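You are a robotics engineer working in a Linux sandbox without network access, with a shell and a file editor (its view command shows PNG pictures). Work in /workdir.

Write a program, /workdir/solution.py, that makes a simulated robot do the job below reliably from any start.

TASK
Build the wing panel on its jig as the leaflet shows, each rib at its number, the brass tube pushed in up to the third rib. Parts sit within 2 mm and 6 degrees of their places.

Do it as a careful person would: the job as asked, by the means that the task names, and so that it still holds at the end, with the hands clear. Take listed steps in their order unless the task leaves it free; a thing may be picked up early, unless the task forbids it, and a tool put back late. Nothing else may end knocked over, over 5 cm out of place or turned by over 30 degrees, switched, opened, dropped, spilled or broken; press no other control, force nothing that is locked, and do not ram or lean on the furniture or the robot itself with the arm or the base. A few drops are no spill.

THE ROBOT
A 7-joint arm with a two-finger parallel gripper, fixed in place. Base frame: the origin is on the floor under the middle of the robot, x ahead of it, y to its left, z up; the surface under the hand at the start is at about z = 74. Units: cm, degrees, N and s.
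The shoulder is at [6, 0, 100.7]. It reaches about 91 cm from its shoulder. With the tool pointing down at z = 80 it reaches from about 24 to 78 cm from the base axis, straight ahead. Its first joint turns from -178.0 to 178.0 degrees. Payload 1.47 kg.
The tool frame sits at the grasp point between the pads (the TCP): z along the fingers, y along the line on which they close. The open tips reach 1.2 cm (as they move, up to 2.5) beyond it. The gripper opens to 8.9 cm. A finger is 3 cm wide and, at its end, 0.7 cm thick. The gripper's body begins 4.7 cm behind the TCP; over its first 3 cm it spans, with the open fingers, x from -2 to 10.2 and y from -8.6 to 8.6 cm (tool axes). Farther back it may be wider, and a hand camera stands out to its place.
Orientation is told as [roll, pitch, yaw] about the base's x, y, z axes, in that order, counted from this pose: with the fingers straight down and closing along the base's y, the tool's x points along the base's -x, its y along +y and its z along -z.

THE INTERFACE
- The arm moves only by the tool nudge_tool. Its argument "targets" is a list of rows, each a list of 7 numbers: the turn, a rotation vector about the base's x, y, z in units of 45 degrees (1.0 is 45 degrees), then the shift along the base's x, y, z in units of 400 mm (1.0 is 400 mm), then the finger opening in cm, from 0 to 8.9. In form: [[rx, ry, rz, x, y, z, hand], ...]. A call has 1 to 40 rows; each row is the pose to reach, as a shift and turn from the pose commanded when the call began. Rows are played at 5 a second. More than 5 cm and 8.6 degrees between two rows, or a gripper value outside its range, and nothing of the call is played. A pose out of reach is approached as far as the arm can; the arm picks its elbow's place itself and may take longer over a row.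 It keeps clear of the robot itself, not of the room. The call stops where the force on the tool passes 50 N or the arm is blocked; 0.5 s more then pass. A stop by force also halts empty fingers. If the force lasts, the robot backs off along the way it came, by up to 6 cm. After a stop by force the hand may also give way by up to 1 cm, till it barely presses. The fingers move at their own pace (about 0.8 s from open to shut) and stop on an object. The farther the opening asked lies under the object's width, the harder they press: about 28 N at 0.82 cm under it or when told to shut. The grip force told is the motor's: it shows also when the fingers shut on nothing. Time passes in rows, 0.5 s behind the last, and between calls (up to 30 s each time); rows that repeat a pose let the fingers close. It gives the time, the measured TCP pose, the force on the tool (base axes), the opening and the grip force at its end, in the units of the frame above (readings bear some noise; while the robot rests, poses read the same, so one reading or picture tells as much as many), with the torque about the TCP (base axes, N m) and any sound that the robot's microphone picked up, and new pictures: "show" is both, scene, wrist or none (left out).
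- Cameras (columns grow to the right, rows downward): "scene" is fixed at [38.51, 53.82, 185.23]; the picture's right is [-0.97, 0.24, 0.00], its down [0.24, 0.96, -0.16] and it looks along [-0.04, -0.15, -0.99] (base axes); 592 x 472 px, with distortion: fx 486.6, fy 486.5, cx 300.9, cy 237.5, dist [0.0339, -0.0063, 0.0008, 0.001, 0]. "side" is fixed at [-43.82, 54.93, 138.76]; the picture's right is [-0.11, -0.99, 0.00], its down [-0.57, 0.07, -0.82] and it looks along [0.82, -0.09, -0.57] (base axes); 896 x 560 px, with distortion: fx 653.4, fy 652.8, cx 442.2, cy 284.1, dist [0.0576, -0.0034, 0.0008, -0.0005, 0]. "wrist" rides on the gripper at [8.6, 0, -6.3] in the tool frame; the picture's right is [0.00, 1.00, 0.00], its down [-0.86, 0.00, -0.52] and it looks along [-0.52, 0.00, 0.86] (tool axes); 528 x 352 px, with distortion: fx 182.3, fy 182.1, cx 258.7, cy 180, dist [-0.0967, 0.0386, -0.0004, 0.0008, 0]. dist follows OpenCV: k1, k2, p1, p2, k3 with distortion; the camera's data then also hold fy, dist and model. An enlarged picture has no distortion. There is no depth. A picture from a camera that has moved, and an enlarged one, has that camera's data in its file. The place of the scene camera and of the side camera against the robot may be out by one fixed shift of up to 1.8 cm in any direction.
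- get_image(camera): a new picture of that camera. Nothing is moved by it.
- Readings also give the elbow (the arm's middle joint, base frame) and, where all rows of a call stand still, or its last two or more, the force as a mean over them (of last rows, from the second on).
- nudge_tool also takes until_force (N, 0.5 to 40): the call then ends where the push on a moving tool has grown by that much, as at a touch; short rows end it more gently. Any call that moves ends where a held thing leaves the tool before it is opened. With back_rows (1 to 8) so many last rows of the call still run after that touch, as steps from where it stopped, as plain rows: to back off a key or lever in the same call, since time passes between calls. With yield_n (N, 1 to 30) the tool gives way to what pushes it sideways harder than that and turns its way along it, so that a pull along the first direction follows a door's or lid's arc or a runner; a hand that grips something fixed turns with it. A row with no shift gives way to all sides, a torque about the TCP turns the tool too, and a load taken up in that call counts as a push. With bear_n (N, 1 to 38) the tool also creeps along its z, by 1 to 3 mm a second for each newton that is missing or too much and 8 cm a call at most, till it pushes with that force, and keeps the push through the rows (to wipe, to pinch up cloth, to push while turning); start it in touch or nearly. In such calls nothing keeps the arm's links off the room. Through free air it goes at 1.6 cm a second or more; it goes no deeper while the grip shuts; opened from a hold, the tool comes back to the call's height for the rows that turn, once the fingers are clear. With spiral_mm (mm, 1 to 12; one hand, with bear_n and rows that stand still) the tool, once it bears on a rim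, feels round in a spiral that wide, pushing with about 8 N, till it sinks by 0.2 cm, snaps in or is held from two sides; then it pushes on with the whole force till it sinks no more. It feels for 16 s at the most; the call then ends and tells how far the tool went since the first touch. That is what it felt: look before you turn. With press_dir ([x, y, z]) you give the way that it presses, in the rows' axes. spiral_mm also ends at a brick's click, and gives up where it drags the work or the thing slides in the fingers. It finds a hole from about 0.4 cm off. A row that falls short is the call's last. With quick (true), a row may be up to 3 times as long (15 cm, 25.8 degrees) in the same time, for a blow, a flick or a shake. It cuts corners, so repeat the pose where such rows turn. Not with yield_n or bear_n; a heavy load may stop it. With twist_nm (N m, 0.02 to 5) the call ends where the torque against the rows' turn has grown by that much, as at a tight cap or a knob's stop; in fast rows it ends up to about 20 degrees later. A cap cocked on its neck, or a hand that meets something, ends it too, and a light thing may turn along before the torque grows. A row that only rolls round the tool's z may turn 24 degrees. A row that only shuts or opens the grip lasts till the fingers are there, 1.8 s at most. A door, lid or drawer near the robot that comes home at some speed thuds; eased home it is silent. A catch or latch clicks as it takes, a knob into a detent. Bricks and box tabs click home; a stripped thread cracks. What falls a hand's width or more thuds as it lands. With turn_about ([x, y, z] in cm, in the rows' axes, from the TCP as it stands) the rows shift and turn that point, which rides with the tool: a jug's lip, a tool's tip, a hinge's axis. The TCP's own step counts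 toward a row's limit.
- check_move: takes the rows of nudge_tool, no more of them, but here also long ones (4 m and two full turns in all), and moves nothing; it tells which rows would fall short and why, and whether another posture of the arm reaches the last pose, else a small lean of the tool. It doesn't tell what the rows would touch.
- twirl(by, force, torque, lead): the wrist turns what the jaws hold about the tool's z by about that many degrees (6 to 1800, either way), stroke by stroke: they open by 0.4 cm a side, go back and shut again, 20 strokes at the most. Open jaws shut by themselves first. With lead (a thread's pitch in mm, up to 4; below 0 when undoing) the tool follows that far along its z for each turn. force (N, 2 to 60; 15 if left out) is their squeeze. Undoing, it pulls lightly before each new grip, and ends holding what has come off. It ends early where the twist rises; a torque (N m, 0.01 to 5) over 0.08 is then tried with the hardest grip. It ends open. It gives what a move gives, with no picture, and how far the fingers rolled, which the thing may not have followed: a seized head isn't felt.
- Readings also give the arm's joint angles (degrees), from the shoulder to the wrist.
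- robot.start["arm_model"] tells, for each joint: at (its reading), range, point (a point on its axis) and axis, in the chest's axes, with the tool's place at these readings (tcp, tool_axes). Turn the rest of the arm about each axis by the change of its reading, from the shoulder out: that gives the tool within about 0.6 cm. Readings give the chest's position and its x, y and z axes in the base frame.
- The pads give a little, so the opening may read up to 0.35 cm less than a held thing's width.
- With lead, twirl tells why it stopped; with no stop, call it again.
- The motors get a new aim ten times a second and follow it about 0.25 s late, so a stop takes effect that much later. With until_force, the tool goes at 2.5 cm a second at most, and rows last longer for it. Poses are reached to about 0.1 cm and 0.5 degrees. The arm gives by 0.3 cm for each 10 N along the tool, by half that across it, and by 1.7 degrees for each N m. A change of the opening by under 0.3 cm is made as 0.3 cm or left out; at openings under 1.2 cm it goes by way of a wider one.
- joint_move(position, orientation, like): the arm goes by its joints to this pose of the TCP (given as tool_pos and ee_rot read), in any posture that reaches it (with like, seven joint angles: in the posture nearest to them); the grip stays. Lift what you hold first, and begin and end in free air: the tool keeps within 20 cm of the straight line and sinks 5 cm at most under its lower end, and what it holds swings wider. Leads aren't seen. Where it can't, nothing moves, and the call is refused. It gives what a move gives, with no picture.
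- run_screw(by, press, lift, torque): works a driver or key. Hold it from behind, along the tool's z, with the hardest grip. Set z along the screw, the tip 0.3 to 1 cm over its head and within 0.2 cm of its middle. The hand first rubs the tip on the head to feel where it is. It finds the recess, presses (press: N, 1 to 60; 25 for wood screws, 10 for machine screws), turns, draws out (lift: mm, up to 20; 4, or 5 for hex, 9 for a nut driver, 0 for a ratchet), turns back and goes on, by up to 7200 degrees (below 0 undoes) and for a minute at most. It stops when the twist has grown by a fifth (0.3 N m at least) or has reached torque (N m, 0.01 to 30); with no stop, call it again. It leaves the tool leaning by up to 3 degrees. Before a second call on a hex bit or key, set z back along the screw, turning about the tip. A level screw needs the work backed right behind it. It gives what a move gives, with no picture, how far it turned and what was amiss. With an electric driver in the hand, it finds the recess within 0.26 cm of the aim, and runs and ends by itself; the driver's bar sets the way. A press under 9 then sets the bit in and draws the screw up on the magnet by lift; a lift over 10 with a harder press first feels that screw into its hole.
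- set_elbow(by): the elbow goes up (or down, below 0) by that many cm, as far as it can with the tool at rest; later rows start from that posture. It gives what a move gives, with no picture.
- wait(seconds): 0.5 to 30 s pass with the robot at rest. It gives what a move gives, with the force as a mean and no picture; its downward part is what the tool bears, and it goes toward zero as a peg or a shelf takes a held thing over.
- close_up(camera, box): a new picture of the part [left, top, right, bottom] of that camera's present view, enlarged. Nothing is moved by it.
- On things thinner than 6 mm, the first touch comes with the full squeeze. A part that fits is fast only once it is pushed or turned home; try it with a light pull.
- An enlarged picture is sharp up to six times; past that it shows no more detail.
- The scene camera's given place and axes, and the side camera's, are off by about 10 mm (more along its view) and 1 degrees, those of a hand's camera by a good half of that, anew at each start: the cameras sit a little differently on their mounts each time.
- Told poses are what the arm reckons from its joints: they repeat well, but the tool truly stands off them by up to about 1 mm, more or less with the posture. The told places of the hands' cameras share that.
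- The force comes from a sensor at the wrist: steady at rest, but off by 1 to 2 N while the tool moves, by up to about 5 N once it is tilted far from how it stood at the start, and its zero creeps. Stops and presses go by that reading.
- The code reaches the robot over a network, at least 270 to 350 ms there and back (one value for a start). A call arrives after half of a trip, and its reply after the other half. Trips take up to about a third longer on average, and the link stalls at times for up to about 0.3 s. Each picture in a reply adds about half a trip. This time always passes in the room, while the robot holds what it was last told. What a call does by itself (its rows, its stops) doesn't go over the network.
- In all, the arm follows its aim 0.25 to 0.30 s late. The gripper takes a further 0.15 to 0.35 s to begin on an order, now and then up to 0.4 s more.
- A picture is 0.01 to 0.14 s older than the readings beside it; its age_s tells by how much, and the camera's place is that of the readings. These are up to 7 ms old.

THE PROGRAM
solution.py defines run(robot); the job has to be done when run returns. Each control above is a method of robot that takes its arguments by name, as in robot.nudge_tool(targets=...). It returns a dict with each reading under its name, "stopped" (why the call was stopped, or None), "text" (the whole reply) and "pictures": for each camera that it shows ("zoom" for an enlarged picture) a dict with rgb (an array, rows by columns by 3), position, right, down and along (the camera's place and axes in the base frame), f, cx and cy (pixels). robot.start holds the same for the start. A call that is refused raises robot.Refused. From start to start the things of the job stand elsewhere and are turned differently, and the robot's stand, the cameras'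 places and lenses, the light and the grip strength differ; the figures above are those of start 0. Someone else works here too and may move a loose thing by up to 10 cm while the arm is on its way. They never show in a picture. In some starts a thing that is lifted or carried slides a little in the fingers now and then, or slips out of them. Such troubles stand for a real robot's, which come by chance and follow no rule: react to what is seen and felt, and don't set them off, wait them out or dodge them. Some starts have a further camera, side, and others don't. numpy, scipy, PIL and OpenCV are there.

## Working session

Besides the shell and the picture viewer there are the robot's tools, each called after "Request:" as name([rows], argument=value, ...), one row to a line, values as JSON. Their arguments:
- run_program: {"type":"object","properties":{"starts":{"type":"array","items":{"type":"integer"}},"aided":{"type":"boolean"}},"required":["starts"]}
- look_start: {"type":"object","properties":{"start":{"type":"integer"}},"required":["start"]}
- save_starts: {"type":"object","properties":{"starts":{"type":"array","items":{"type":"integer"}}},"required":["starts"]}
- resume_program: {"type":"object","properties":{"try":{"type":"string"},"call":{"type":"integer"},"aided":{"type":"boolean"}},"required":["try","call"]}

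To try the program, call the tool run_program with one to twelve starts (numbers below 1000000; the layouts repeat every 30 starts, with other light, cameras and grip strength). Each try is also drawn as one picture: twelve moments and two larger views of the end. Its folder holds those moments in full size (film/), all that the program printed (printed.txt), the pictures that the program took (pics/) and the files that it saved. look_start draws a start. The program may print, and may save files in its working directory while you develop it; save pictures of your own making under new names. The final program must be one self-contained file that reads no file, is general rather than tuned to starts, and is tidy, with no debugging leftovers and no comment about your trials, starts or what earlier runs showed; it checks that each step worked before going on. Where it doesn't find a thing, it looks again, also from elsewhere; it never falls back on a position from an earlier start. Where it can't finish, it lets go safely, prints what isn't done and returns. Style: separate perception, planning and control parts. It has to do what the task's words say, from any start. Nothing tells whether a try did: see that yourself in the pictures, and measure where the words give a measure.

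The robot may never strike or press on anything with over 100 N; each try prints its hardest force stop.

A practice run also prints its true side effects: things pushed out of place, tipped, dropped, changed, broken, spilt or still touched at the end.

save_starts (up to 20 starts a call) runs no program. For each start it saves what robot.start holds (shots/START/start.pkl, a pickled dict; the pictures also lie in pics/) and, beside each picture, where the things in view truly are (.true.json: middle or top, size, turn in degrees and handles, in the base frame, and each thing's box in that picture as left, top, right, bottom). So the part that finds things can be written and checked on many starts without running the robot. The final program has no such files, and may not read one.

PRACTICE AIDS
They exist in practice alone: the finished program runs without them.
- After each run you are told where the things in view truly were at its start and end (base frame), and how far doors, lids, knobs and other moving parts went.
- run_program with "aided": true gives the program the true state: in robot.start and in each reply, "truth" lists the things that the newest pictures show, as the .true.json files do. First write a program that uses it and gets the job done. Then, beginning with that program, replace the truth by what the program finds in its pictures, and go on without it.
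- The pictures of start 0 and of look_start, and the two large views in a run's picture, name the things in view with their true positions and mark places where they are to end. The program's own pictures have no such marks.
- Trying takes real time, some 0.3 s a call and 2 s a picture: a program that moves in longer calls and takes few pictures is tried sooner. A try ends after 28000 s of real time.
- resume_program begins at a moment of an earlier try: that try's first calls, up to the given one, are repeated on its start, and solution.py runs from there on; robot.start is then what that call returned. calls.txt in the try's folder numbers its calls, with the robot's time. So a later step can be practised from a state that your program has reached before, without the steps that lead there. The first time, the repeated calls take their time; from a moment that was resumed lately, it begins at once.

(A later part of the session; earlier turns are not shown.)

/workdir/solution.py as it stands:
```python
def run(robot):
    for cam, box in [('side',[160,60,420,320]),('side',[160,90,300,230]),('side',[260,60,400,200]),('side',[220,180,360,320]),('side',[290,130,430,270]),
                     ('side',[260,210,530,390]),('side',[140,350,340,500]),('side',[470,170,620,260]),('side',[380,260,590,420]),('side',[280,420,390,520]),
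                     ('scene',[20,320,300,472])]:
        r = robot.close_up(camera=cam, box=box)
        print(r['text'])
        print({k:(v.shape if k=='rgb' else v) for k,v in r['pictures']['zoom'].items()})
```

```bash
cd /workdir; cat > tr.py <<'E'
import json,sys,numpy as np,glob
def things(s):
    out={}
    for c in ['scene','side','wrist']:
        try: t=json.load(open(f'shots/{s}/pics/000_{c}.true.json'))['things']
        except FileNotFoundError: continue
        for x in t: out[(x['name'],tuple(x['centre']))]=x
    return list(out.values())
def board(T):
    b=[t for t in T if t['name']=='wing board']
    if b: return np.array(b[0]['centre'][:2]),b[0]['yaw'],b[0]['centre'][2]-1.5
    t=[t for t in T if t['name']=='joiner tube'][0]
    a=np.radians(t['yaw']);R=np.array([[np.cos(a),-np.sin(a)],[np.sin(a),np.cos(a)]])
    return np.array(t['centre'][:2])-R@[-32,-11],t['yaw'],t['centre'][2]-2.9
if __name__=='__main__':
  for s in sys.argv[1:]:
    T=things(s)
    c,yaw,z=board(T)
    a=np.radians(yaw);R=np.array([[np.cos(a),-np.sin(a)],[np.sin(a),np.cos(a)]])
    print('start',s,'board',c.round(1),yaw,round(z,1),'shoulder in board',(R.T@(np.array([6,0])-c)).round(1))
    L=[]
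    for t in T:
        p=R.T@(np.array(t['centre'][:2])-c)
        if t['name']=='panel rib': L.append(f"{t['size'][1]}@({p[0]:.1f},{p[1]:.1f},{(t['yaw']-yaw)%360:.0f})")
        elif t['name'] in('servo mount','aileron servo'):
            print('   ',t['name'],p.round(1),round(t['centre'][2]-z,1),(t['yaw']-yaw)%360,t['tilt'])
    print('   ',' '.join(L))
E
python3 tr.py 4 5 6 7 8 9
```

```text
start 4 board [22.6 45.3] -45.0 74.0 shoulder in board [ 20.3 -43.7]
    servo mount [43.  -5.1] 2.0 176.0 0
    aileron servo [31.8 -9.6] 2.9 195.0 0
    17.1@(30.6,6.0,0) 16.3@(-30.7,5.5,0) 15.6@(-41.1,5.2,0) 14.8@(41.1,4.8,0) 14.1@(-25.5,4.4,0) 13.4@(35.9,4.1,0) 12.6@(-36.0,3.7,0) 11.8@(25.5,3.4,0)
start 5 board [22.6 45.3] -45.0 74.0 shoulder in board [ 20.3 -43.7]
    servo mount [35.5 -6.9] 2.0 40.0 0
    aileron servo [44.9 -4.4] 2.9 36.0 0
    17.1@(30.6,6.0,0) 16.3@(-30.7,5.5,0) 15.6@(-41.1,5.2,0) 14.8@(41.1,4.8,0) 14.1@(-25.5,4.4,0) 13.4@(35.9,4.1,0) 12.6@(-36.0,3.7,0) 11.8@(25.5,3.4,0)
start 6 board [33.2 41.7] -45.0 74.0 shoulder in board [ 10.3 -48.7]
    servo mount [ 22.9 -11.3] 2.0 120.0 0
    aileron servo [23.1 14.8] 2.9 29.0 0
    17.1@(30.7,5.9,0) 16.3@(-30.7,5.7,0) 15.6@(-41.2,5.2,0) 14.8@(41.1,4.9,0) 14.1@(-25.5,4.5,0) 13.4@(35.9,4.1,0) 12.6@(-35.9,3.7,0) 11.8@(25.5,3.3,0)
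start 7 board [33.2 41.8] -45.0 74.0 shoulder in board [ 10.3 -48.8]
    servo mount [24.3 -8.9] 2.0 34.0 0
    aileron servo [22.3  8.1] 2.9 283.0 0
    17.1@(30.7,5.9,0) 16.3@(-30.7,5.6,0) 15.6@(-41.1,5.2,0) 14.8@(41.1,4.8,0) 14.1@(-25.5,4.4,0) 13.4@(36.0,4.1,0) 12.6@(-35.8,3.7,0) 11.8@(25.6,3.3,0)
start 8 board [29.7 38.2] -45.0 74.0 shoulder in board [ 10.3 -43.8]
    servo mount [ 32.6 -11.2] 2.0 343.0 0
    aileron servo [ 46.2 -11.3] 1.4 292.0 0
    17.1@(30.7,5.9,0) 16.3@(-30.7,5.5,0) 15.6@(-41.1,5.2,0) 14.8@(41.2,4.8,0) 14.1@(-25.5,4.5,0) 13.4@(35.9,4.1,0) 12.6@(-35.9,3.7,0) 11.8@(25.5,3.3,0)
start 9 board [48. 21.] -90.0 74.0 shoulder in board [ 21. -42.]
    servo mount [45.9  1.3] 1.6 172.0 32
    aileron servo [44.  -8.9] 2.9 123.0 0
    17.1@(30.7,5.9,0) 16.3@(-30.7,5.6,0) 15.6@(-41.1,5.2,0) 14.8@(41.1,4.8,0) 14.1@(-25.5,4.5,0) 13.4@(35.9,4.1,0) 12.6@(-35.9,3.7,0) 11.8@(25.5,3.3,0)
```

```bash
cd /workdir; mkdir -p dev; cat > dev/base.py <<'E'
import numpy as np, cv2, pickle, os
from scipy.spatial.transform import Rotation as Rot
DOWN = np.diag([-1.0, 1.0, -1.0])
def rz(deg): return Rot.from_euler('z', deg, degrees=True).as_matrix()
def tool_R(rpy): return Rot.from_euler('xyz', rpy, degrees=True).as_matrix() @ DOWN
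class Arm:
    def __init__(s, robot):
        s.r = robot; s.take(robot.start); s.cp = s.p.copy(); s.cR = s.R.copy(); s.hand = robot.start['grip_width']
    def take(s, rep):
        s.rep = rep; s.p = np.array(rep['tool_pos'], float); s.R = tool_R(rep['ee_rot']); s.f = np.array(rep['wrist_force']); s.w = rep['grip_width']
    def rows(s, poses, step=4.0, turn=8.0):
        out = []; p0, R0 = s.cp, s.cR
        for p, R, h in poses:
            rv = Rot.from_matrix(R @ R0.T).as_rotvec()
            n = max(1, int(np.ceil(max(np.linalg.norm(p - p0) / step, np.degrees(np.linalg.norm(rv)) / turn))))
            for k in range(1, n + 1):
                out.append((p0 + (p - p0) * k / n, Rot.from_rotvec(rv * k / n).as_matrix() @ R0, h))
            p0, R0 = p, R
        return out
    def play(s, rows, **kw):
        while rows:
            n = 40
            for k, (p, R, h) in enumerate(rows[:40]):
                if Rot.from_matrix(R @ s.cR.T).magnitude() > 2.9: n = k; break
            part, rows = rows[:n], rows[n:]
            T = [list(np.degrees(Rot.from_matrix(R @ s.cR.T).as_rotvec()) / 45) + list((p - s.cp) / 40) + [h] for p, R, h in part]
            rep = s.r.nudge_tool(targets=[[float(v) for v in t] for t in T], **kw)
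            s.take(rep); s.hand = part[-1][2]
            if rep['stopped']:
                s.cp, s.cR = s.p.copy(), s.R.copy(); return rep
            s.cp, s.cR = part[-1][0], part[-1][1]
        return rep
    def go(s, p=None, R=None, hand=None, step=4.0, hold=0, **kw):
        p = s.cp if p is None else np.array(p, float); R = s.cR if R is None else R; hand = s.hand if hand is None else hand
        rows = s.rows([(p, R, hand)], step)
        return s.play(rows + [rows[-1]] * hold, **kw)
    def state(s, tag=''):
        print(tag, 'p', s.p.round(2), 'err', (s.p - s.cp).round(2), 'rerr', np.degrees(Rot.from_matrix(s.R @ s.cR.T).as_rotvec()).round(2), 'f', s.f, 'w', s.w, 'q', s.rep['joint angles'], s.rep['stopped'])
class Frame:
    def __init__(s, c, yaw): s.c = np.array(c, float); s.yaw = yaw; s.R = rz(yaw)
    def pt(s, *p): return s.c + s.R @ np.array(p, float).ravel()
    def loc(s, p): return (np.array(p) - s.c) @ s.R
    def tool(s, heading, tilt=0):
        # heading: direction of tool x (camera side) in the frame; tilt: about tool y
        return s.R @ rz(heading + 180) @ DOWN @ Rot.from_euler('y', tilt, degrees=True).as_matrix()
E
cat > dev/e1.py <<'E'
def run(robot):
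    print(os.getcwd(), os.listdir('.'), os.path.exists('/workdir/dev'))
    print(robot.start.keys(), robot.start['truth'] if 'truth' in robot.start else None)
    a = Arm(robot); B = Frame([36.8, 45.3, 75.5], -45)
    log = []
    def snap(tag, boxes=()):
        r = robot.get_image(camera='wrist'); a.state(tag)
        log.append((tag, a.p, a.R, r['pictures']['wrist']))
        for b in boxes:
            z = robot.close_up(camera='wrist', box=b); log.append((tag, a.p, a.R, z['pictures']['zoom']))
            print(z['text'], z['pictures']['zoom']['rgb'].shape)
    a.go(B.pt(0, 0, 25), B.tool(-90 - 60)); a.state()
    a.go(B.pt(0, 14, 22), B.tool(-90 - 10, -25)); snap('leaflet', [[110, 20, 420, 230],[150, 40, 280, 130],[250, 40, 380, 130],[150, 110, 280, 200],[250, 110, 380, 200]])
    a.go(B.pt(0, 0, 25), B.tool(-90 - 60)); a.state()
    a.go(B.pt(0, 0, 25), B.tool(120)); a.state()
    a.go(B.pt(0, 0, 20), B.tool(90)); snap('jig', [[100, 20, 420, 230]])
    print(a.rep['text']); print(a.rep.keys())
    pickle.dump(log, open('log.pkl', 'wb'))
E
cat dev/base.py dev/e1.py > solution.py
```

```text
(no output)
```

Request:
run_program(starts=[0])

```text
start 0: the program ran to its end; ended at 16 s after 13 calls; force stops 0; side effects: none; picture: runs/003_start0/film.png
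truly, at the start (base frame, cm): panel rib middle [62.7, 27.8, 77.3], turned -45.0 degrees; panel rib middle [19.0, 70.9, 77.3], turned -45.0 degrees; panel rib middle [11.4, 78.0, 77.3], turned -45.0 degrees; panel rib middle [69.2, 19.6, 77.3], turned -45.0 degrees; panel rib middle [21.9, 66.4, 77.3], turned -45.0 degrees; panel rib middle [65.0, 22.8, 77.3], turned -45.0 degrees; panel rib middle [14.0, 73.3, 77.3], turned -45.0 degrees; panel rib middle [57.1, 29.6, 77.3], turned -45.0 degrees; spruce spar middle [26.0, 34.5, 77.0], turned -45.0 degrees; spruce spar middle [28.2, 36.7, 77.0], turned -45.0 degrees; carbon stringer middle [30.4, 38.9, 76.9], turned -45.0 degrees; carbon stringer middle [32.6, 41.1, 76.9], turned -45.0 degrees; servo mount middle [40.7, 24.8, 76.0], turned 153.0 degrees; aileron servo middle [69.7, 8.3, 74.6], turned -123.0 degrees; joiner tube middle [6.4, 60.1, 76.9], turned -45.0 degrees; wing board middle [36.8, 45.3, 75.5], turned -45.0 degrees
truly, at the end (base frame, cm): panel rib middle [62.7, 27.8, 77.3], turned -45.0 degrees; panel rib middle [19.0, 70.9, 77.3], turned -45.0 degrees; panel rib middle [11.4, 78.0, 77.3], turned -45.0 degrees; panel rib middle [69.2, 19.6, 77.3], turned -45.0 degrees; panel rib middle [21.9, 66.4, 77.3], turned -45.0 degrees; panel rib middle [65.0, 22.8, 77.3], turned -45.0 degrees; panel rib middle [14.0, 73.3, 77.3], turned -45.0 degrees; panel rib middle [57.1, 29.6, 77.3], turned -45.0 degrees; spruce spar middle [26.0, 34.5, 77.0], turned -45.0 degrees; spruce spar middle [28.2, 36.7, 77.0], turned -45.0 degrees; carbon stringer middle [30.4, 38.9, 76.9], turned -45.0 degrees; carbon stringer middle [32.6, 41.1, 76.9], turned -45.0 degrees; servo mount middle [40.7, 24.8, 76.0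], turned 153.0 degrees; aileron servo middle [69.7, 8.3, 74.6], turned -123.0 degrees; joiner tube middle [6.4, 60.1, 76.9], turned -45.0 degrees; wing jig middle [41.4, 49.9, 77.1], turned -45.0 degrees
/workdir/runs/003_start0 ['.link', 'solution.py', 'printed.txt', 'pics'] True
dict_keys(['stopped', 'text', 'clock', 'tool_pos', 'ee_rot', 'wrist_force', 'ft_torque', 'grip_width', 'finger_force', 'joint angles', 'elbow', 'chest position', 'chest axes', 'pictures', 'arm_model']) None
 p [ 36.82  45.27 100.53] err [ 0.02 -0.03  0.03] rerr [-0.  -0.   0.1] f [-0.4  0.3 -0.2] w 8.9 q [60.6, 14.0, -5.5, 93.2, 1.4, 72.8, -110.2] None
leaflet p [46.63 55.21 97.52] err [-0.07  0.01  0.02] rerr [-0.07 -0.05  0.06] f [-0.7  0.   0.3] w 8.9 q [58.0, 26.0, -2.8, 89.5, -11.3, 41.6, -152.5] None
1.59 times; it has an f, cx and cy of its own (354, 528, 3)
3.60 times; it has an f, cx and cy of its own (354, 528, 3)
3.60 times; it has an f, cx and cy of its own (354, 528, 3)
3.77 times; it has an f, cx and cy of its own (354, 528, 3)
3.76 times; it has an f, cx and cy of its own (354, 528, 3)
 p [ 36.78  45.3  100.44] err [-0.02  0.   -0.06] rerr [-0.1   0.03 -0.2 ] f [-0.2  0.4  0.2] w 8.9 q [60.4, 14.1, -5.2, 93.2, 1.3, 72.9, -109.9] None
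 p [ 36.86  45.28 100.49] err [ 0.06 -0.02 -0.01] rerr [-0.1   0.03 -0.3 ] f [-0.3 -0.1  0. ] w 8.9 q [69.3, 14.5, -15.6, 93.0, 4.0, 73.1, -21.7] None
jig p [36.83 45.25 95.47] err [ 0.03 -0.05 -0.03] rerr [-0.14  0.14 -0.1 ] f [0.6 0.1 0.2] w 8.9 q [71.1, 16.2, -17.5, 99.3, 5.4, 65.5, 7.2] None
1.56 times; it has an f, cx and cy of its own (354, 528, 3)
clock: 14.6
tool_pos: [36.83, 45.25, 95.47]
ee_rot: [0.0, -0.2, -135.1]
wrist_force: [0.6, 0.1, 0.2]
ft_torque: [-0.02, 0.08, -0.01]
grip_width: 8.9
finger_force: 0.1
joint angles: [71.1, 16.2, -17.5, 99.3, 5.4, 65.5, 7.2]
elbow: [11.69, 11.8, 127.43]
joints allow a turn about the tool's z of: [200.0, -190.0]
chest position: [0.01, 0.01, 100.7]
chest axes: [[1.0, 0.0, 0.0], [0.0, 1.0, 0.0], [0.0, 0.0, 1.0]]
dict_keys(['stopped', 'text', 'clock', 'tool_pos', 'ee_rot', 'wrist_force', 'ft_torque', 'grip_width', 'finger_force', 'joint angles', 'elbow', "joints allow a turn about the tool's z of", 'chest position', 'chest axes', 'pictures'])
```

```bash
cd /workdir; cat > dev/mont.py <<'E'
import sys
from PIL import Image
def mont(files, out, cols=2, scale=1.0):
    ims=[Image.open(f).convert('RGB') if isinstance(f,str) else Image.fromarray(f) for f in files]
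    if scale!=1: ims=[i.resize((int(i.width*scale),int(i.height*scale)),Image.LANCZOS) for i in ims]
    W=max(i.width for i in ims);H=max(i.height for i in ims)
    rows=(len(ims)+cols-1)//cols
    M=Image.new('RGB',(W*cols,H*rows))
    for k,i in enumerate(ims): M.paste(i,((k%cols)*W,(k//cols)*H))
    M.save(out)
if __name__=='__main__':
    mont(sys.argv[3:], 'v/m.png', int(sys.argv[1]), float(sys.argv[2]))
E
ls runs/003_start0/pics/*.png; python3 dev/mont.py 3 1 $(ls runs/003_start0/pics/*.png | tail -n +4)
```

```text
runs/003_start0/pics/000_scene.png
runs/003_start0/pics/000_side.png
runs/003_start0/pics/000_wrist.png
runs/003_start0/pics/003_wrist.png
runs/003_start0/pics/004_zoom.png
runs/003_start0/pics/005_zoom.png
runs/003_start0/pics/007_zoom.png
runs/003_start0/pics/008_zoom.png
runs/003_start0/pics/009_zoom.png
runs/003_start0/pics/014_wrist.png
runs/003_start0/pics/015_zoom.png
```

View /workdir/v/m.png

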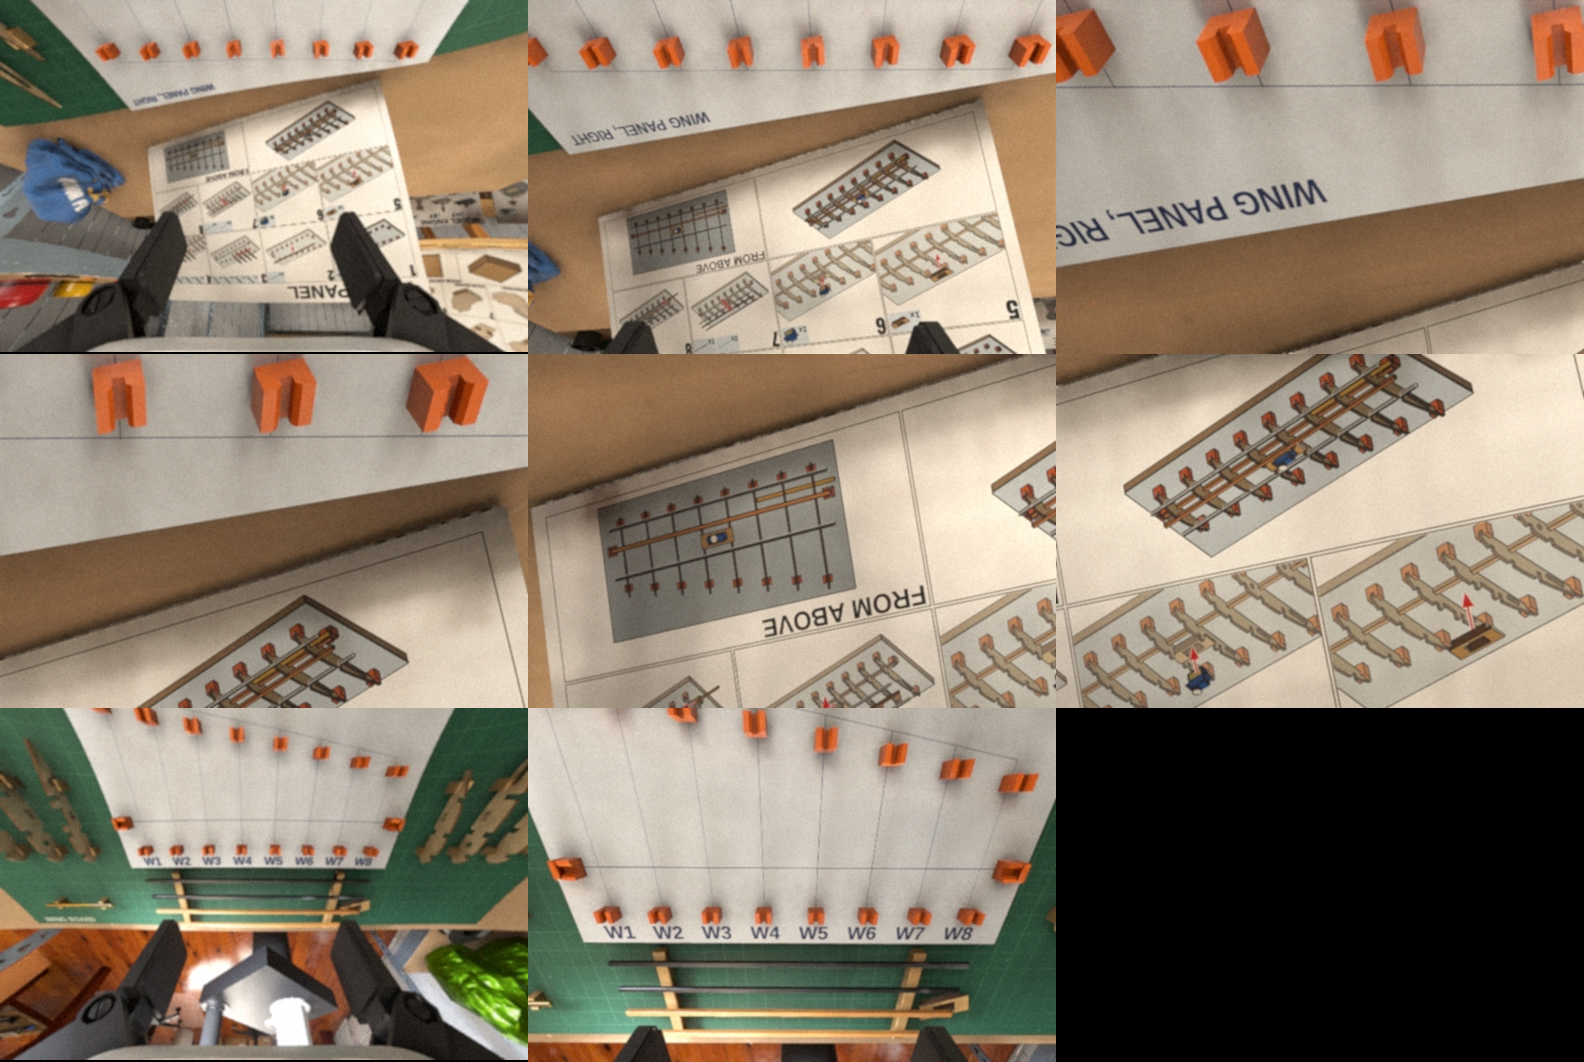

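```bash
cd /workdir; cat >> dev/base.py <<'E'
CAM_P = np.array([8.6, 0, -6.3]); CAM_A = np.array([-0.5174, 0, 0.8558])
def project(pic, P):
    P = np.atleast_2d(P) - pic['position']
    x = P @ pic['right'] / (P @ pic['along']); y = P @ pic['down'] / (P @ pic['along'])
    if 'dist' in pic:
        k1, k2, p1, p2, k3 = pic['dist']; r2 = x * x + y * y; g = 1 + r2 * (k1 + r2 * (k2 + r2 * k3))
        x, y = x * g + 2 * p1 * x * y + p2 * (r2 + 2 * x * x), y * g + p1 * (r2 + 2 * y * y) + 2 * p2 * x * y
    return np.c_[pic['f'] * x + pic['cx'], pic.get('fy', pic['f']) * y + pic['cy']]
class Explorer:
    def __init__(s, robot, B):
        s.r = robot; s.a = Arm(robot); s.B = B; s.log = []
    def snap(s, tag, zooms=(), cam='wrist', full=True):
        a = s.a
        pic = s.r.get_image(camera=cam)['pictures'][cam] if full or not hasattr(s, 'last') else s.last
        s.last = pic
        s.log.append((tag, a.p, a.R, pic, a.w, a.rep['joint angles']))
        H, W = pic['rgb'].shape[:2]
        for pt, z in zooms:
            u, v = project(pic, s.B.pt(*pt))[0] if len(pt) == 3 else pt
            w, h = W / z / 2, H / z / 2
            u = np.clip(u, w, W - w); v = np.clip(v, h, H - h)
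            zz = s.r.close_up(camera=cam, box=[int(u - w), int(v - h), int(u + w), int(v + h)])['pictures']['zoom']
            s.log.append((tag + '_z', a.p, a.R, zz, a.w, a.rep['joint angles']))
    def view(s, tag, pt, heading, dist, tilt=0, zooms=(), low=6.5):
        R = s.B.tool(heading, tilt)
        p = s.B.pt(*pt) - R @ (CAM_A * dist + CAM_P)
        assert p[2] - s.B.c[2] >= low, (tag, p)
        s.a.go(p, R, hold=1)
        if np.linalg.norm(s.a.p - p) > 0.3: s.a.state('SHORT ' + tag)
        s.snap(tag, zooms)
    def save(s): pickle.dump(s.log, open('log.pkl', 'wb'))
E
cat > dev/e1.py <<'E'
def run(robot):
    B = Frame([36.8, 45.3, 75.5], -45); e = Explorer(robot, B); a = e.a
    a.go(B.pt(0, 0, 25), B.tool(-90 - 60))
    a.go(B.pt(0, 14, 22), B.tool(-90 - 10, -25), hold=1)
    e.snap('leaflet', [((200, 160), 6), ((285, 188), 6), ((352, 180), 6), ((228, 200), 6), ((180, 205), 6), ((312, 130), 5)])
    a.go(B.pt(0, 0, 22), B.tool(180))
    e.view('jigA', (0, 6.5, 1.5), 180, 28)
    e.view('ribL', (-25.5, 4.5, 1.8), 180, 17, -10, [((-25.5, 4.5, 1.8), 2.2)])
    for X in (25.5, 30.7, 35.9, 41.1):
        e.view('rib', (X, 4.5, 1.8), 180, 18, -15, [((X, 5, 1.8), 2.5)])
    e.view('jigB', (0, 6.5, 1.5), 135, 26)
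    e.view('jigC', (0, 6.5, 1.5), 90, 28)
    e.view('jigD', (-10, 5, 1.5), 90, 17, 0, [((-17, 3, 2), 6), ((-14.7, -0.5, 2), 6)])
    e.view('jigE', (10, 5, 1.5), 90, 17, 0, [((17, 3, 2), 6)])
    e.view('jigF', (0, 6.5, 1.5), 90, 24, 20)
    e.view('mount', (17.3, -11.7, 1), 90, 16, 0, [((17.3, -11.7, 1), 5)])
    e.view('servo', (49.4, -2.9, -1), 90, 18, 0, [((49.4, -2.9, -1), 6)])
    e.view('servo', (49.4, -2.9, -1), 15, 18, 0, [((49.4, -2.9, -1), 6)])
    e.view('mount', (17.3, -11.7, 1), 15, 16, 0, [((17.3, -11.7, 1), 5)])
    e.view('jigG', (0, 6.5, 1.5), 45, 26)
    e.view('jigH', (0, 6.5, 1.5), 0, 28)
    for X in (-25.5, -30.7, -35.9, -41.1):
        e.view('rib', (X, 4.5, 1.8), 0, 18, -15, [((X, 5, 1.8), 2.5)])
    e.view('tube', (-32, -11, 1.4), 0, 16, 0, [((-32, -11, 1.4), 3)])
    e.view('tube', (-32, -11, 1.4), 90, 16, 0, [((-32, -11, 1.4), 3)])
    e.save()
E
cat dev/base.py dev/e1.py > solution.py
```

```text
(no output)
```

Request:
run_program(starts=[0])

```text
start 0: the program ran to its end; ended at 86 s after 74 calls; force stops 0; side effects: none; picture: runs/004_start0/film.png
truly, at the start (base frame, cm): panel rib middle [62.7, 27.8, 77.3], turned -45.0 degrees; panel rib middle [19.0, 70.9, 77.3], turned -45.0 degrees; panel rib middle [11.4, 78.0, 77.3], turned -45.0 degrees; panel rib middle [69.2, 19.6, 77.3], turned -45.0 degrees; panel rib middle [21.9, 66.4, 77.3], turned -45.0 degrees; panel rib middle [65.0, 22.8, 77.3], turned -45.0 degrees; panel rib middle [14.0, 73.3, 77.3], turned -45.0 degrees; panel rib middle [57.1, 29.6, 77.3], turned -45.0 degrees; spruce spar middle [26.0, 34.5, 77.0], turned -45.0 degrees; spruce spar middle [28.2, 36.7, 77.0], turned -45.0 degrees; carbon stringer middle [30.4, 38.9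, 76.9], turned -45.0 degrees; carbon stringer middle [32.6, 41.1, 76.9], turned -45.0 degrees; servo mount middle [40.7, 24.8, 76.0], turned 153.0 degrees; aileron servo middle [69.7, 8.3, 74.6], turned -123.0 degrees; joiner tube middle [6.4, 60.1, 76.9], turned -45.0 degrees; wing board middle [36.8, 45.3, 75.5], turned -45.0 degrees
truly, at the end (base frame, cm): panel rib middle [62.7, 27.8, 77.3], turned -45.0 degrees; panel rib middle [19.0, 70.9, 77.3], turned -45.0 degrees; panel rib middle [11.4, 78.0, 77.3], turned -45.0 degrees; panel rib middle [69.2, 19.6, 77.3], turned -45.0 degrees; panel rib middle [21.9, 66.4, 77.3], turned -45.0 degrees; panel rib middle [65.0, 22.8, 77.3], turned -45.0 degrees; panel rib middle [14.0, 73.3, 77.3], turned -45.0 degrees; panel rib middle [57.1, 29.6, 77.3], turned -45.0 degrees; spruce spar middle [26.0, 34.5, 77.0], turned -45.0 degrees; spruce spar middle [28.2, 36.7, 77.0], turned -45.0 degrees; carbon stringer middle [30.4, 38.9, 76.9], turned -45.0 degrees; carbon stringer middle [32.6, 41.1, 76.9], turned -45.0 degrees; servo mount middle [40.7, 24.8, 76.0], turned 153.0 degrees; aileron servo middle [69.7, 8.3, 74.6], turned -123.0 degrees; joiner tube middle [6.4, 60.1, 76.9], turned -45.0 degrees; wing board middle [36.8, 45.3, 75.5], turned -45.0 degrees
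```

```bash
cd /workdir; python3 - <<'E'
import pickle,sys
sys.path.insert(0,'dev')
from mont import mont
L=pickle.load(open('runs/004_start0/log.pkl','rb'))
print([(i,l[0]) for i,l in enumerate(L)])
mont([l[3]['rgb'][::-1,::-1] for l in L[1:7]],'v/m.png',3,1.0)
mont([l[3]['rgb'] for l in L if l[0]=='rib_z'],'v/m2.png',3,1.0)
E
```

```text
[(0, 'leaflet'), (1, 'leaflet_z'), (2, 'leaflet_z'), (3, 'leaflet_z'), (4, 'leaflet_z'), (5, 'leaflet_z'), (6, 'leaflet_z'), (7, 'jigA'), (8, 'ribL'), (9, 'ribL_z'), (10, 'rib'), (11, 'rib_z'), (12, 'rib'), (13, 'rib_z'), (14, 'rib'), (15, 'rib_z'), (16, 'rib'), (17, 'rib_z'), (18, 'jigB'), (19, 'jigC'), (20, 'jigD'), (21, 'jigD_z'), (22, 'jigD_z'), (23, 'jigE'), (24, 'jigE_z'), (25, 'jigF'), (26, 'mount'), (27, 'mount_z'), (28, 'servo'), (29, 'servo_z'), (30, 'servo'), (31, 'servo_z'), (32, 'mount'), (33, 'mount_z'), (34, 'jigG'), (35, 'jigH'), (36, 'rib'), (37, 'rib_z'), (38, 'rib'), (39, 'rib_z'), (40, 'rib'), (41, 'rib_z'), (42, 'rib'), (43, 'rib_z'), (44, 'tube'), (45, 'tube_z'), (46, 'tube'), (47, 'tube_z')]
```

View /workdir/v/m.png

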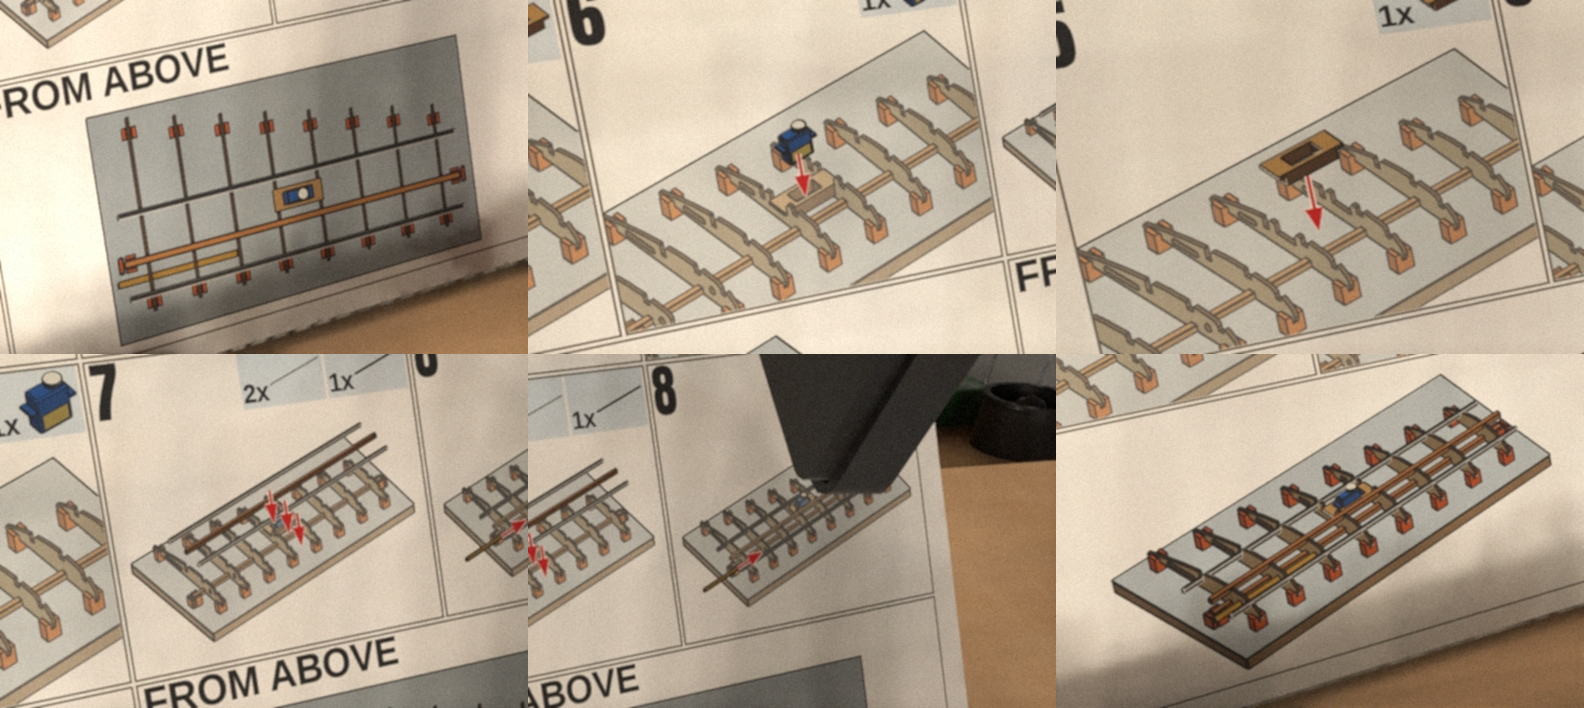

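View /workdir/v/m2.png

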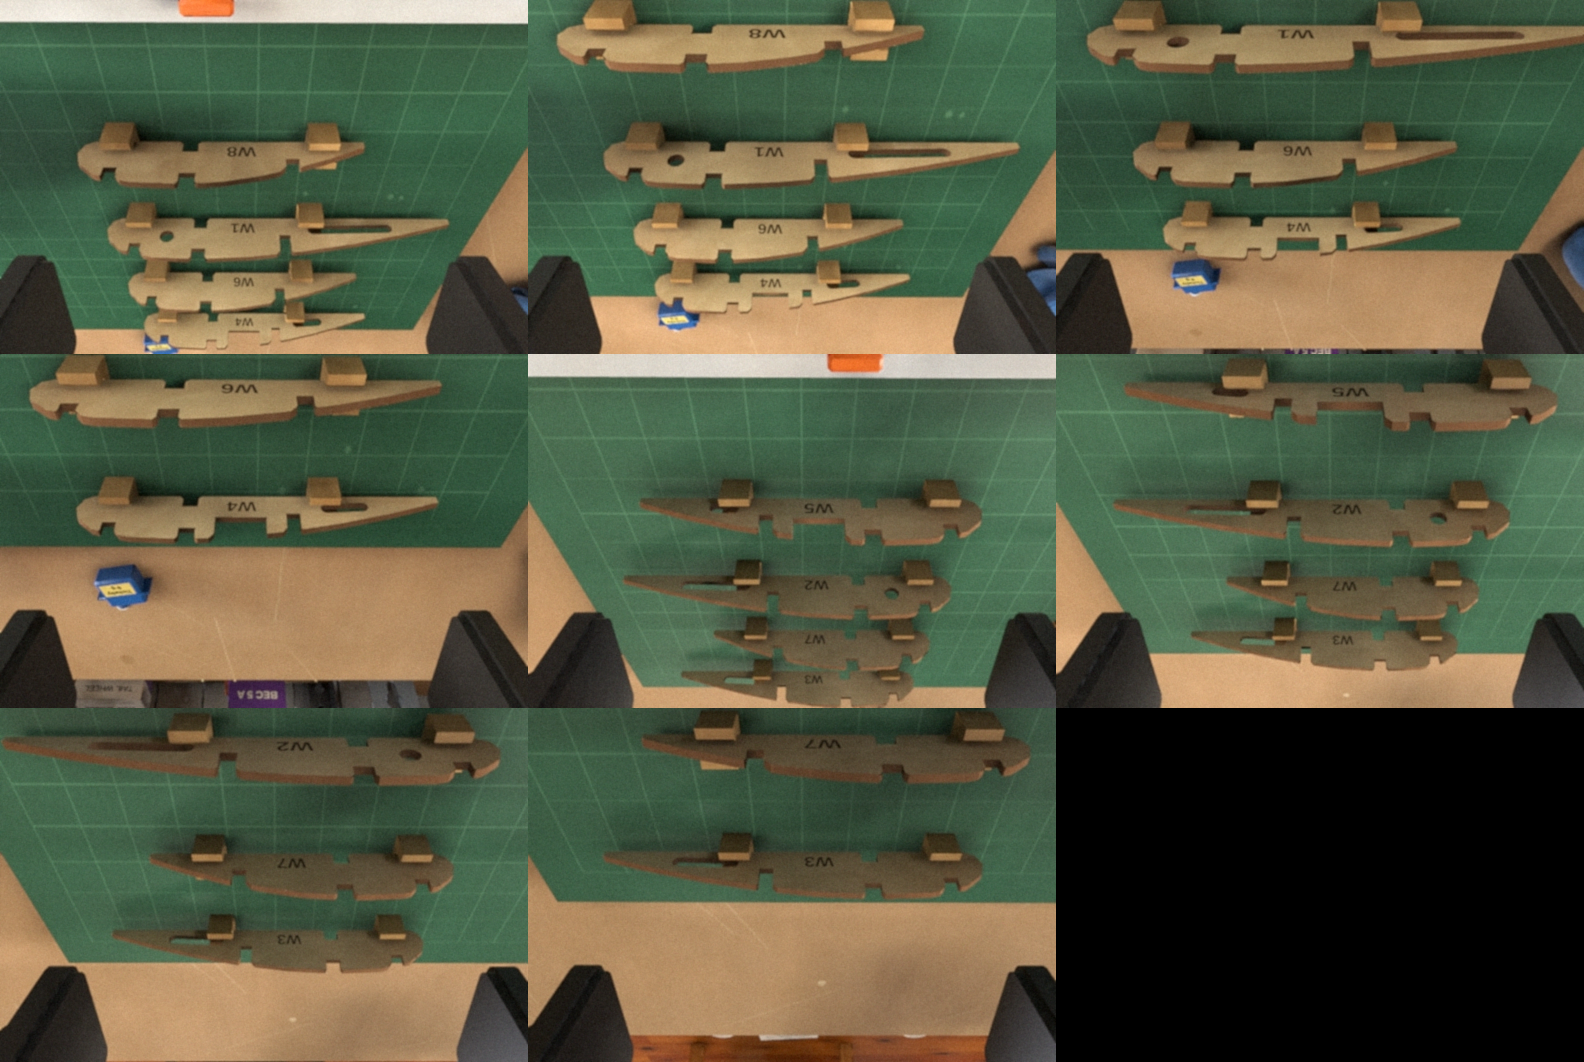

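```bash
cd /workdir; python3 - <<'E'
import pickle,sys
sys.path.insert(0,'dev')
from mont import mont
L=pickle.load(open('runs/004_start0/log.pkl','rb'))
mont([L[i][3]['rgb'] for i in (21,22,24,27,33,29,31,45,47)],'v/m.png',3,1.0)
E
```

```text
(no output)
```

View /workdir/v/m.png

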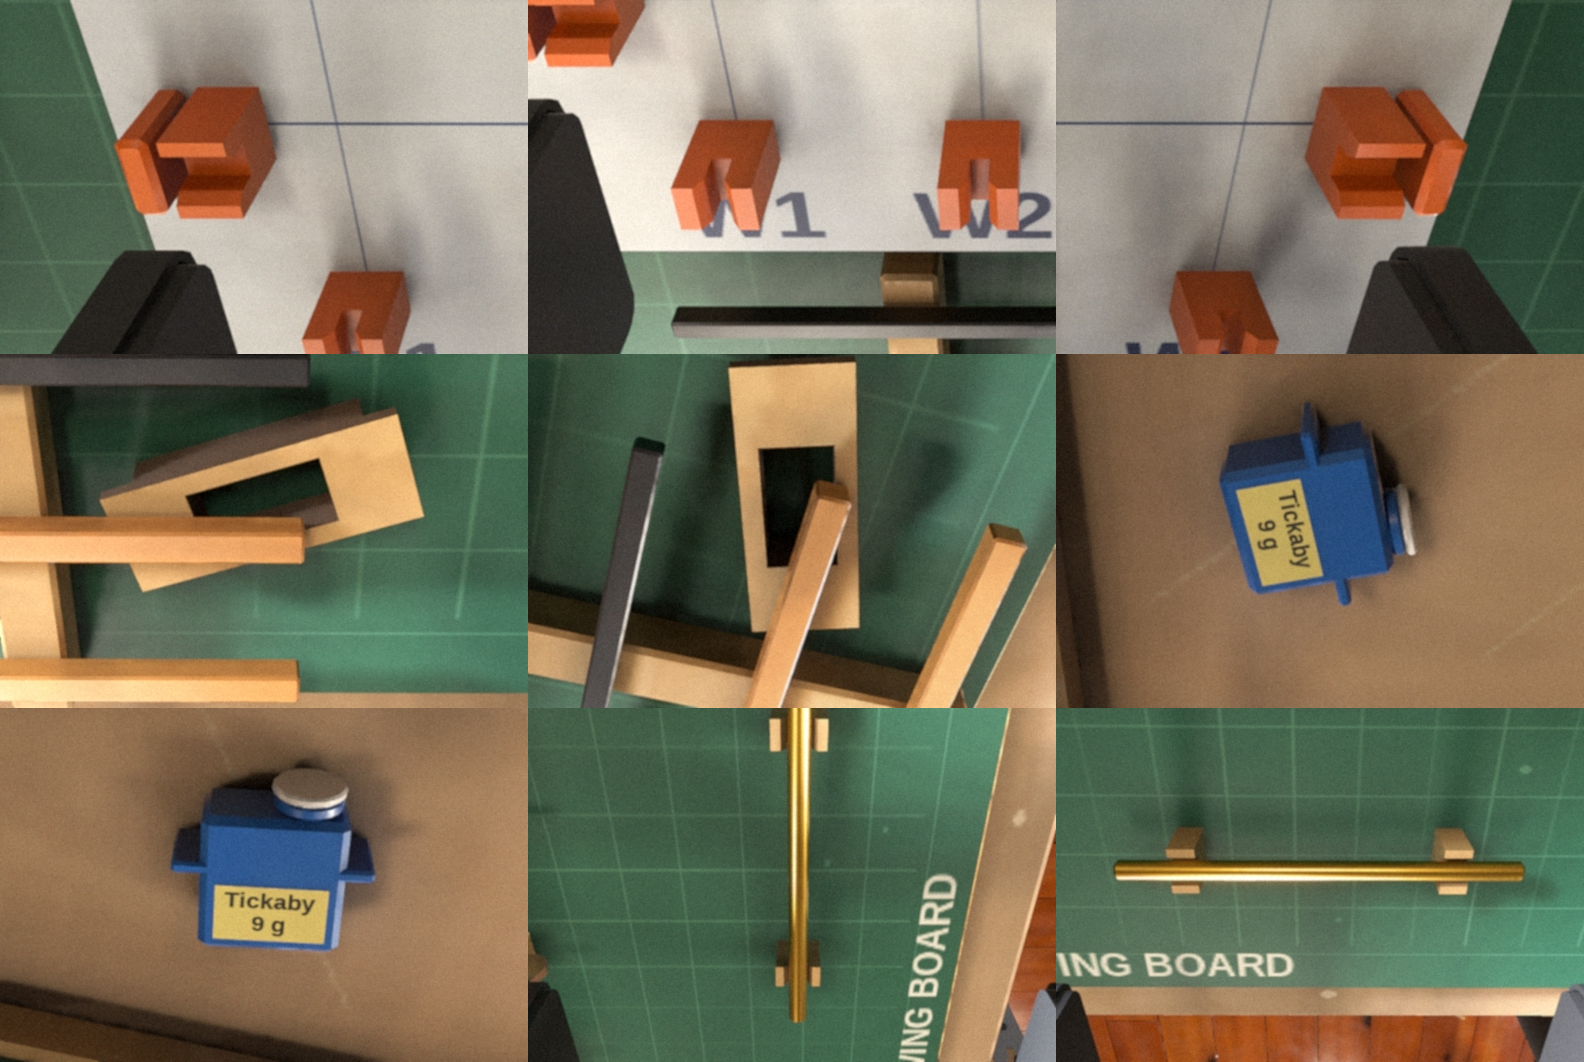

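```bash
cd /workdir
cat > dev/an.py <<'E'
import sys,pickle; sys.path.insert(0,'/workdir/dev')
from base import *
from mont import mont
from PIL import Image
def rect(pic,B,o,u,v,nu,nv,s):
    """sample picture on plane o + a*u + b*v (board frame); s px per cm"""
    a,b=np.meshgrid((np.arange(int(nu*s))+.5)/s,(np.arange(int(nv*s))+.5)/s)
    P=np.array(o)+a[...,None]*np.array(u)+b[...,None]*np.array(v)
    W=B.c+P.reshape(-1,3)@B.R.T
    uv=project(pic,W).reshape(*a.shape,2).astype(np.float32)
    uv[((W-pic['position'])@pic['along']).reshape(a.shape)<1]=-10
    return cv2.remap(pic['rgb'],uv[...,0],uv[...,1],cv2.INTER_CUBIC)
def ticks(im,x0,y0,sx,sy,s,step=1,lab=1):
    im=im.copy();H,W=im.shape[:2]
    xs=np.arange(np.ceil(min(x0,x0+sx*W/s)/step),max(x0,x0+sx*W/s)/step)*step
    for x in xs:
        u=int(round((x-x0)*sx*s-.5)); cv2.line(im,(u,0),(u,6),(255,255,0),1);cv2.line(im,(u,H-6),(u,H),(255,255,0),1)
        if abs(x/lab-round(x/lab))<1e-6: cv2.putText(im,f'{x:g}',(u-6,18),0,.35,(255,255,0),1)
    ys=np.arange(np.ceil(min(y0,y0+sy*H/s)/step),max(y0,y0+sy*H/s)/step)*step
    for y in ys:
        v=int(round((y-y0)*sy*s-.5)); cv2.line(im,(0,v),(6,v),(255,255,0),1);cv2.line(im,(W-6,v),(W,v),(255,255,0),1)
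        if abs(y/lab-round(y/lab))<1e-6: cv2.putText(im,f'{y:g}',(8,v+4),0,.35,(255,255,0),1)
    return im
E
python3 - <<'E'
import sys; sys.path.insert(0,'dev')
from an import *
L=pickle.load(open('runs/004_start0/log.pkl','rb'))
B=Frame([36.8,45.3,75.5],-45)
ims=[ticks(rect(L[i][3],B,(-26,19,1.2),(1,0,0),(0,-1,0),52,30,15),-26,19,1,-1,15,1,2) for i in (19,7,35,25)]
mont(ims,'v/m.png',2)
E
```

```text
(no output)
```

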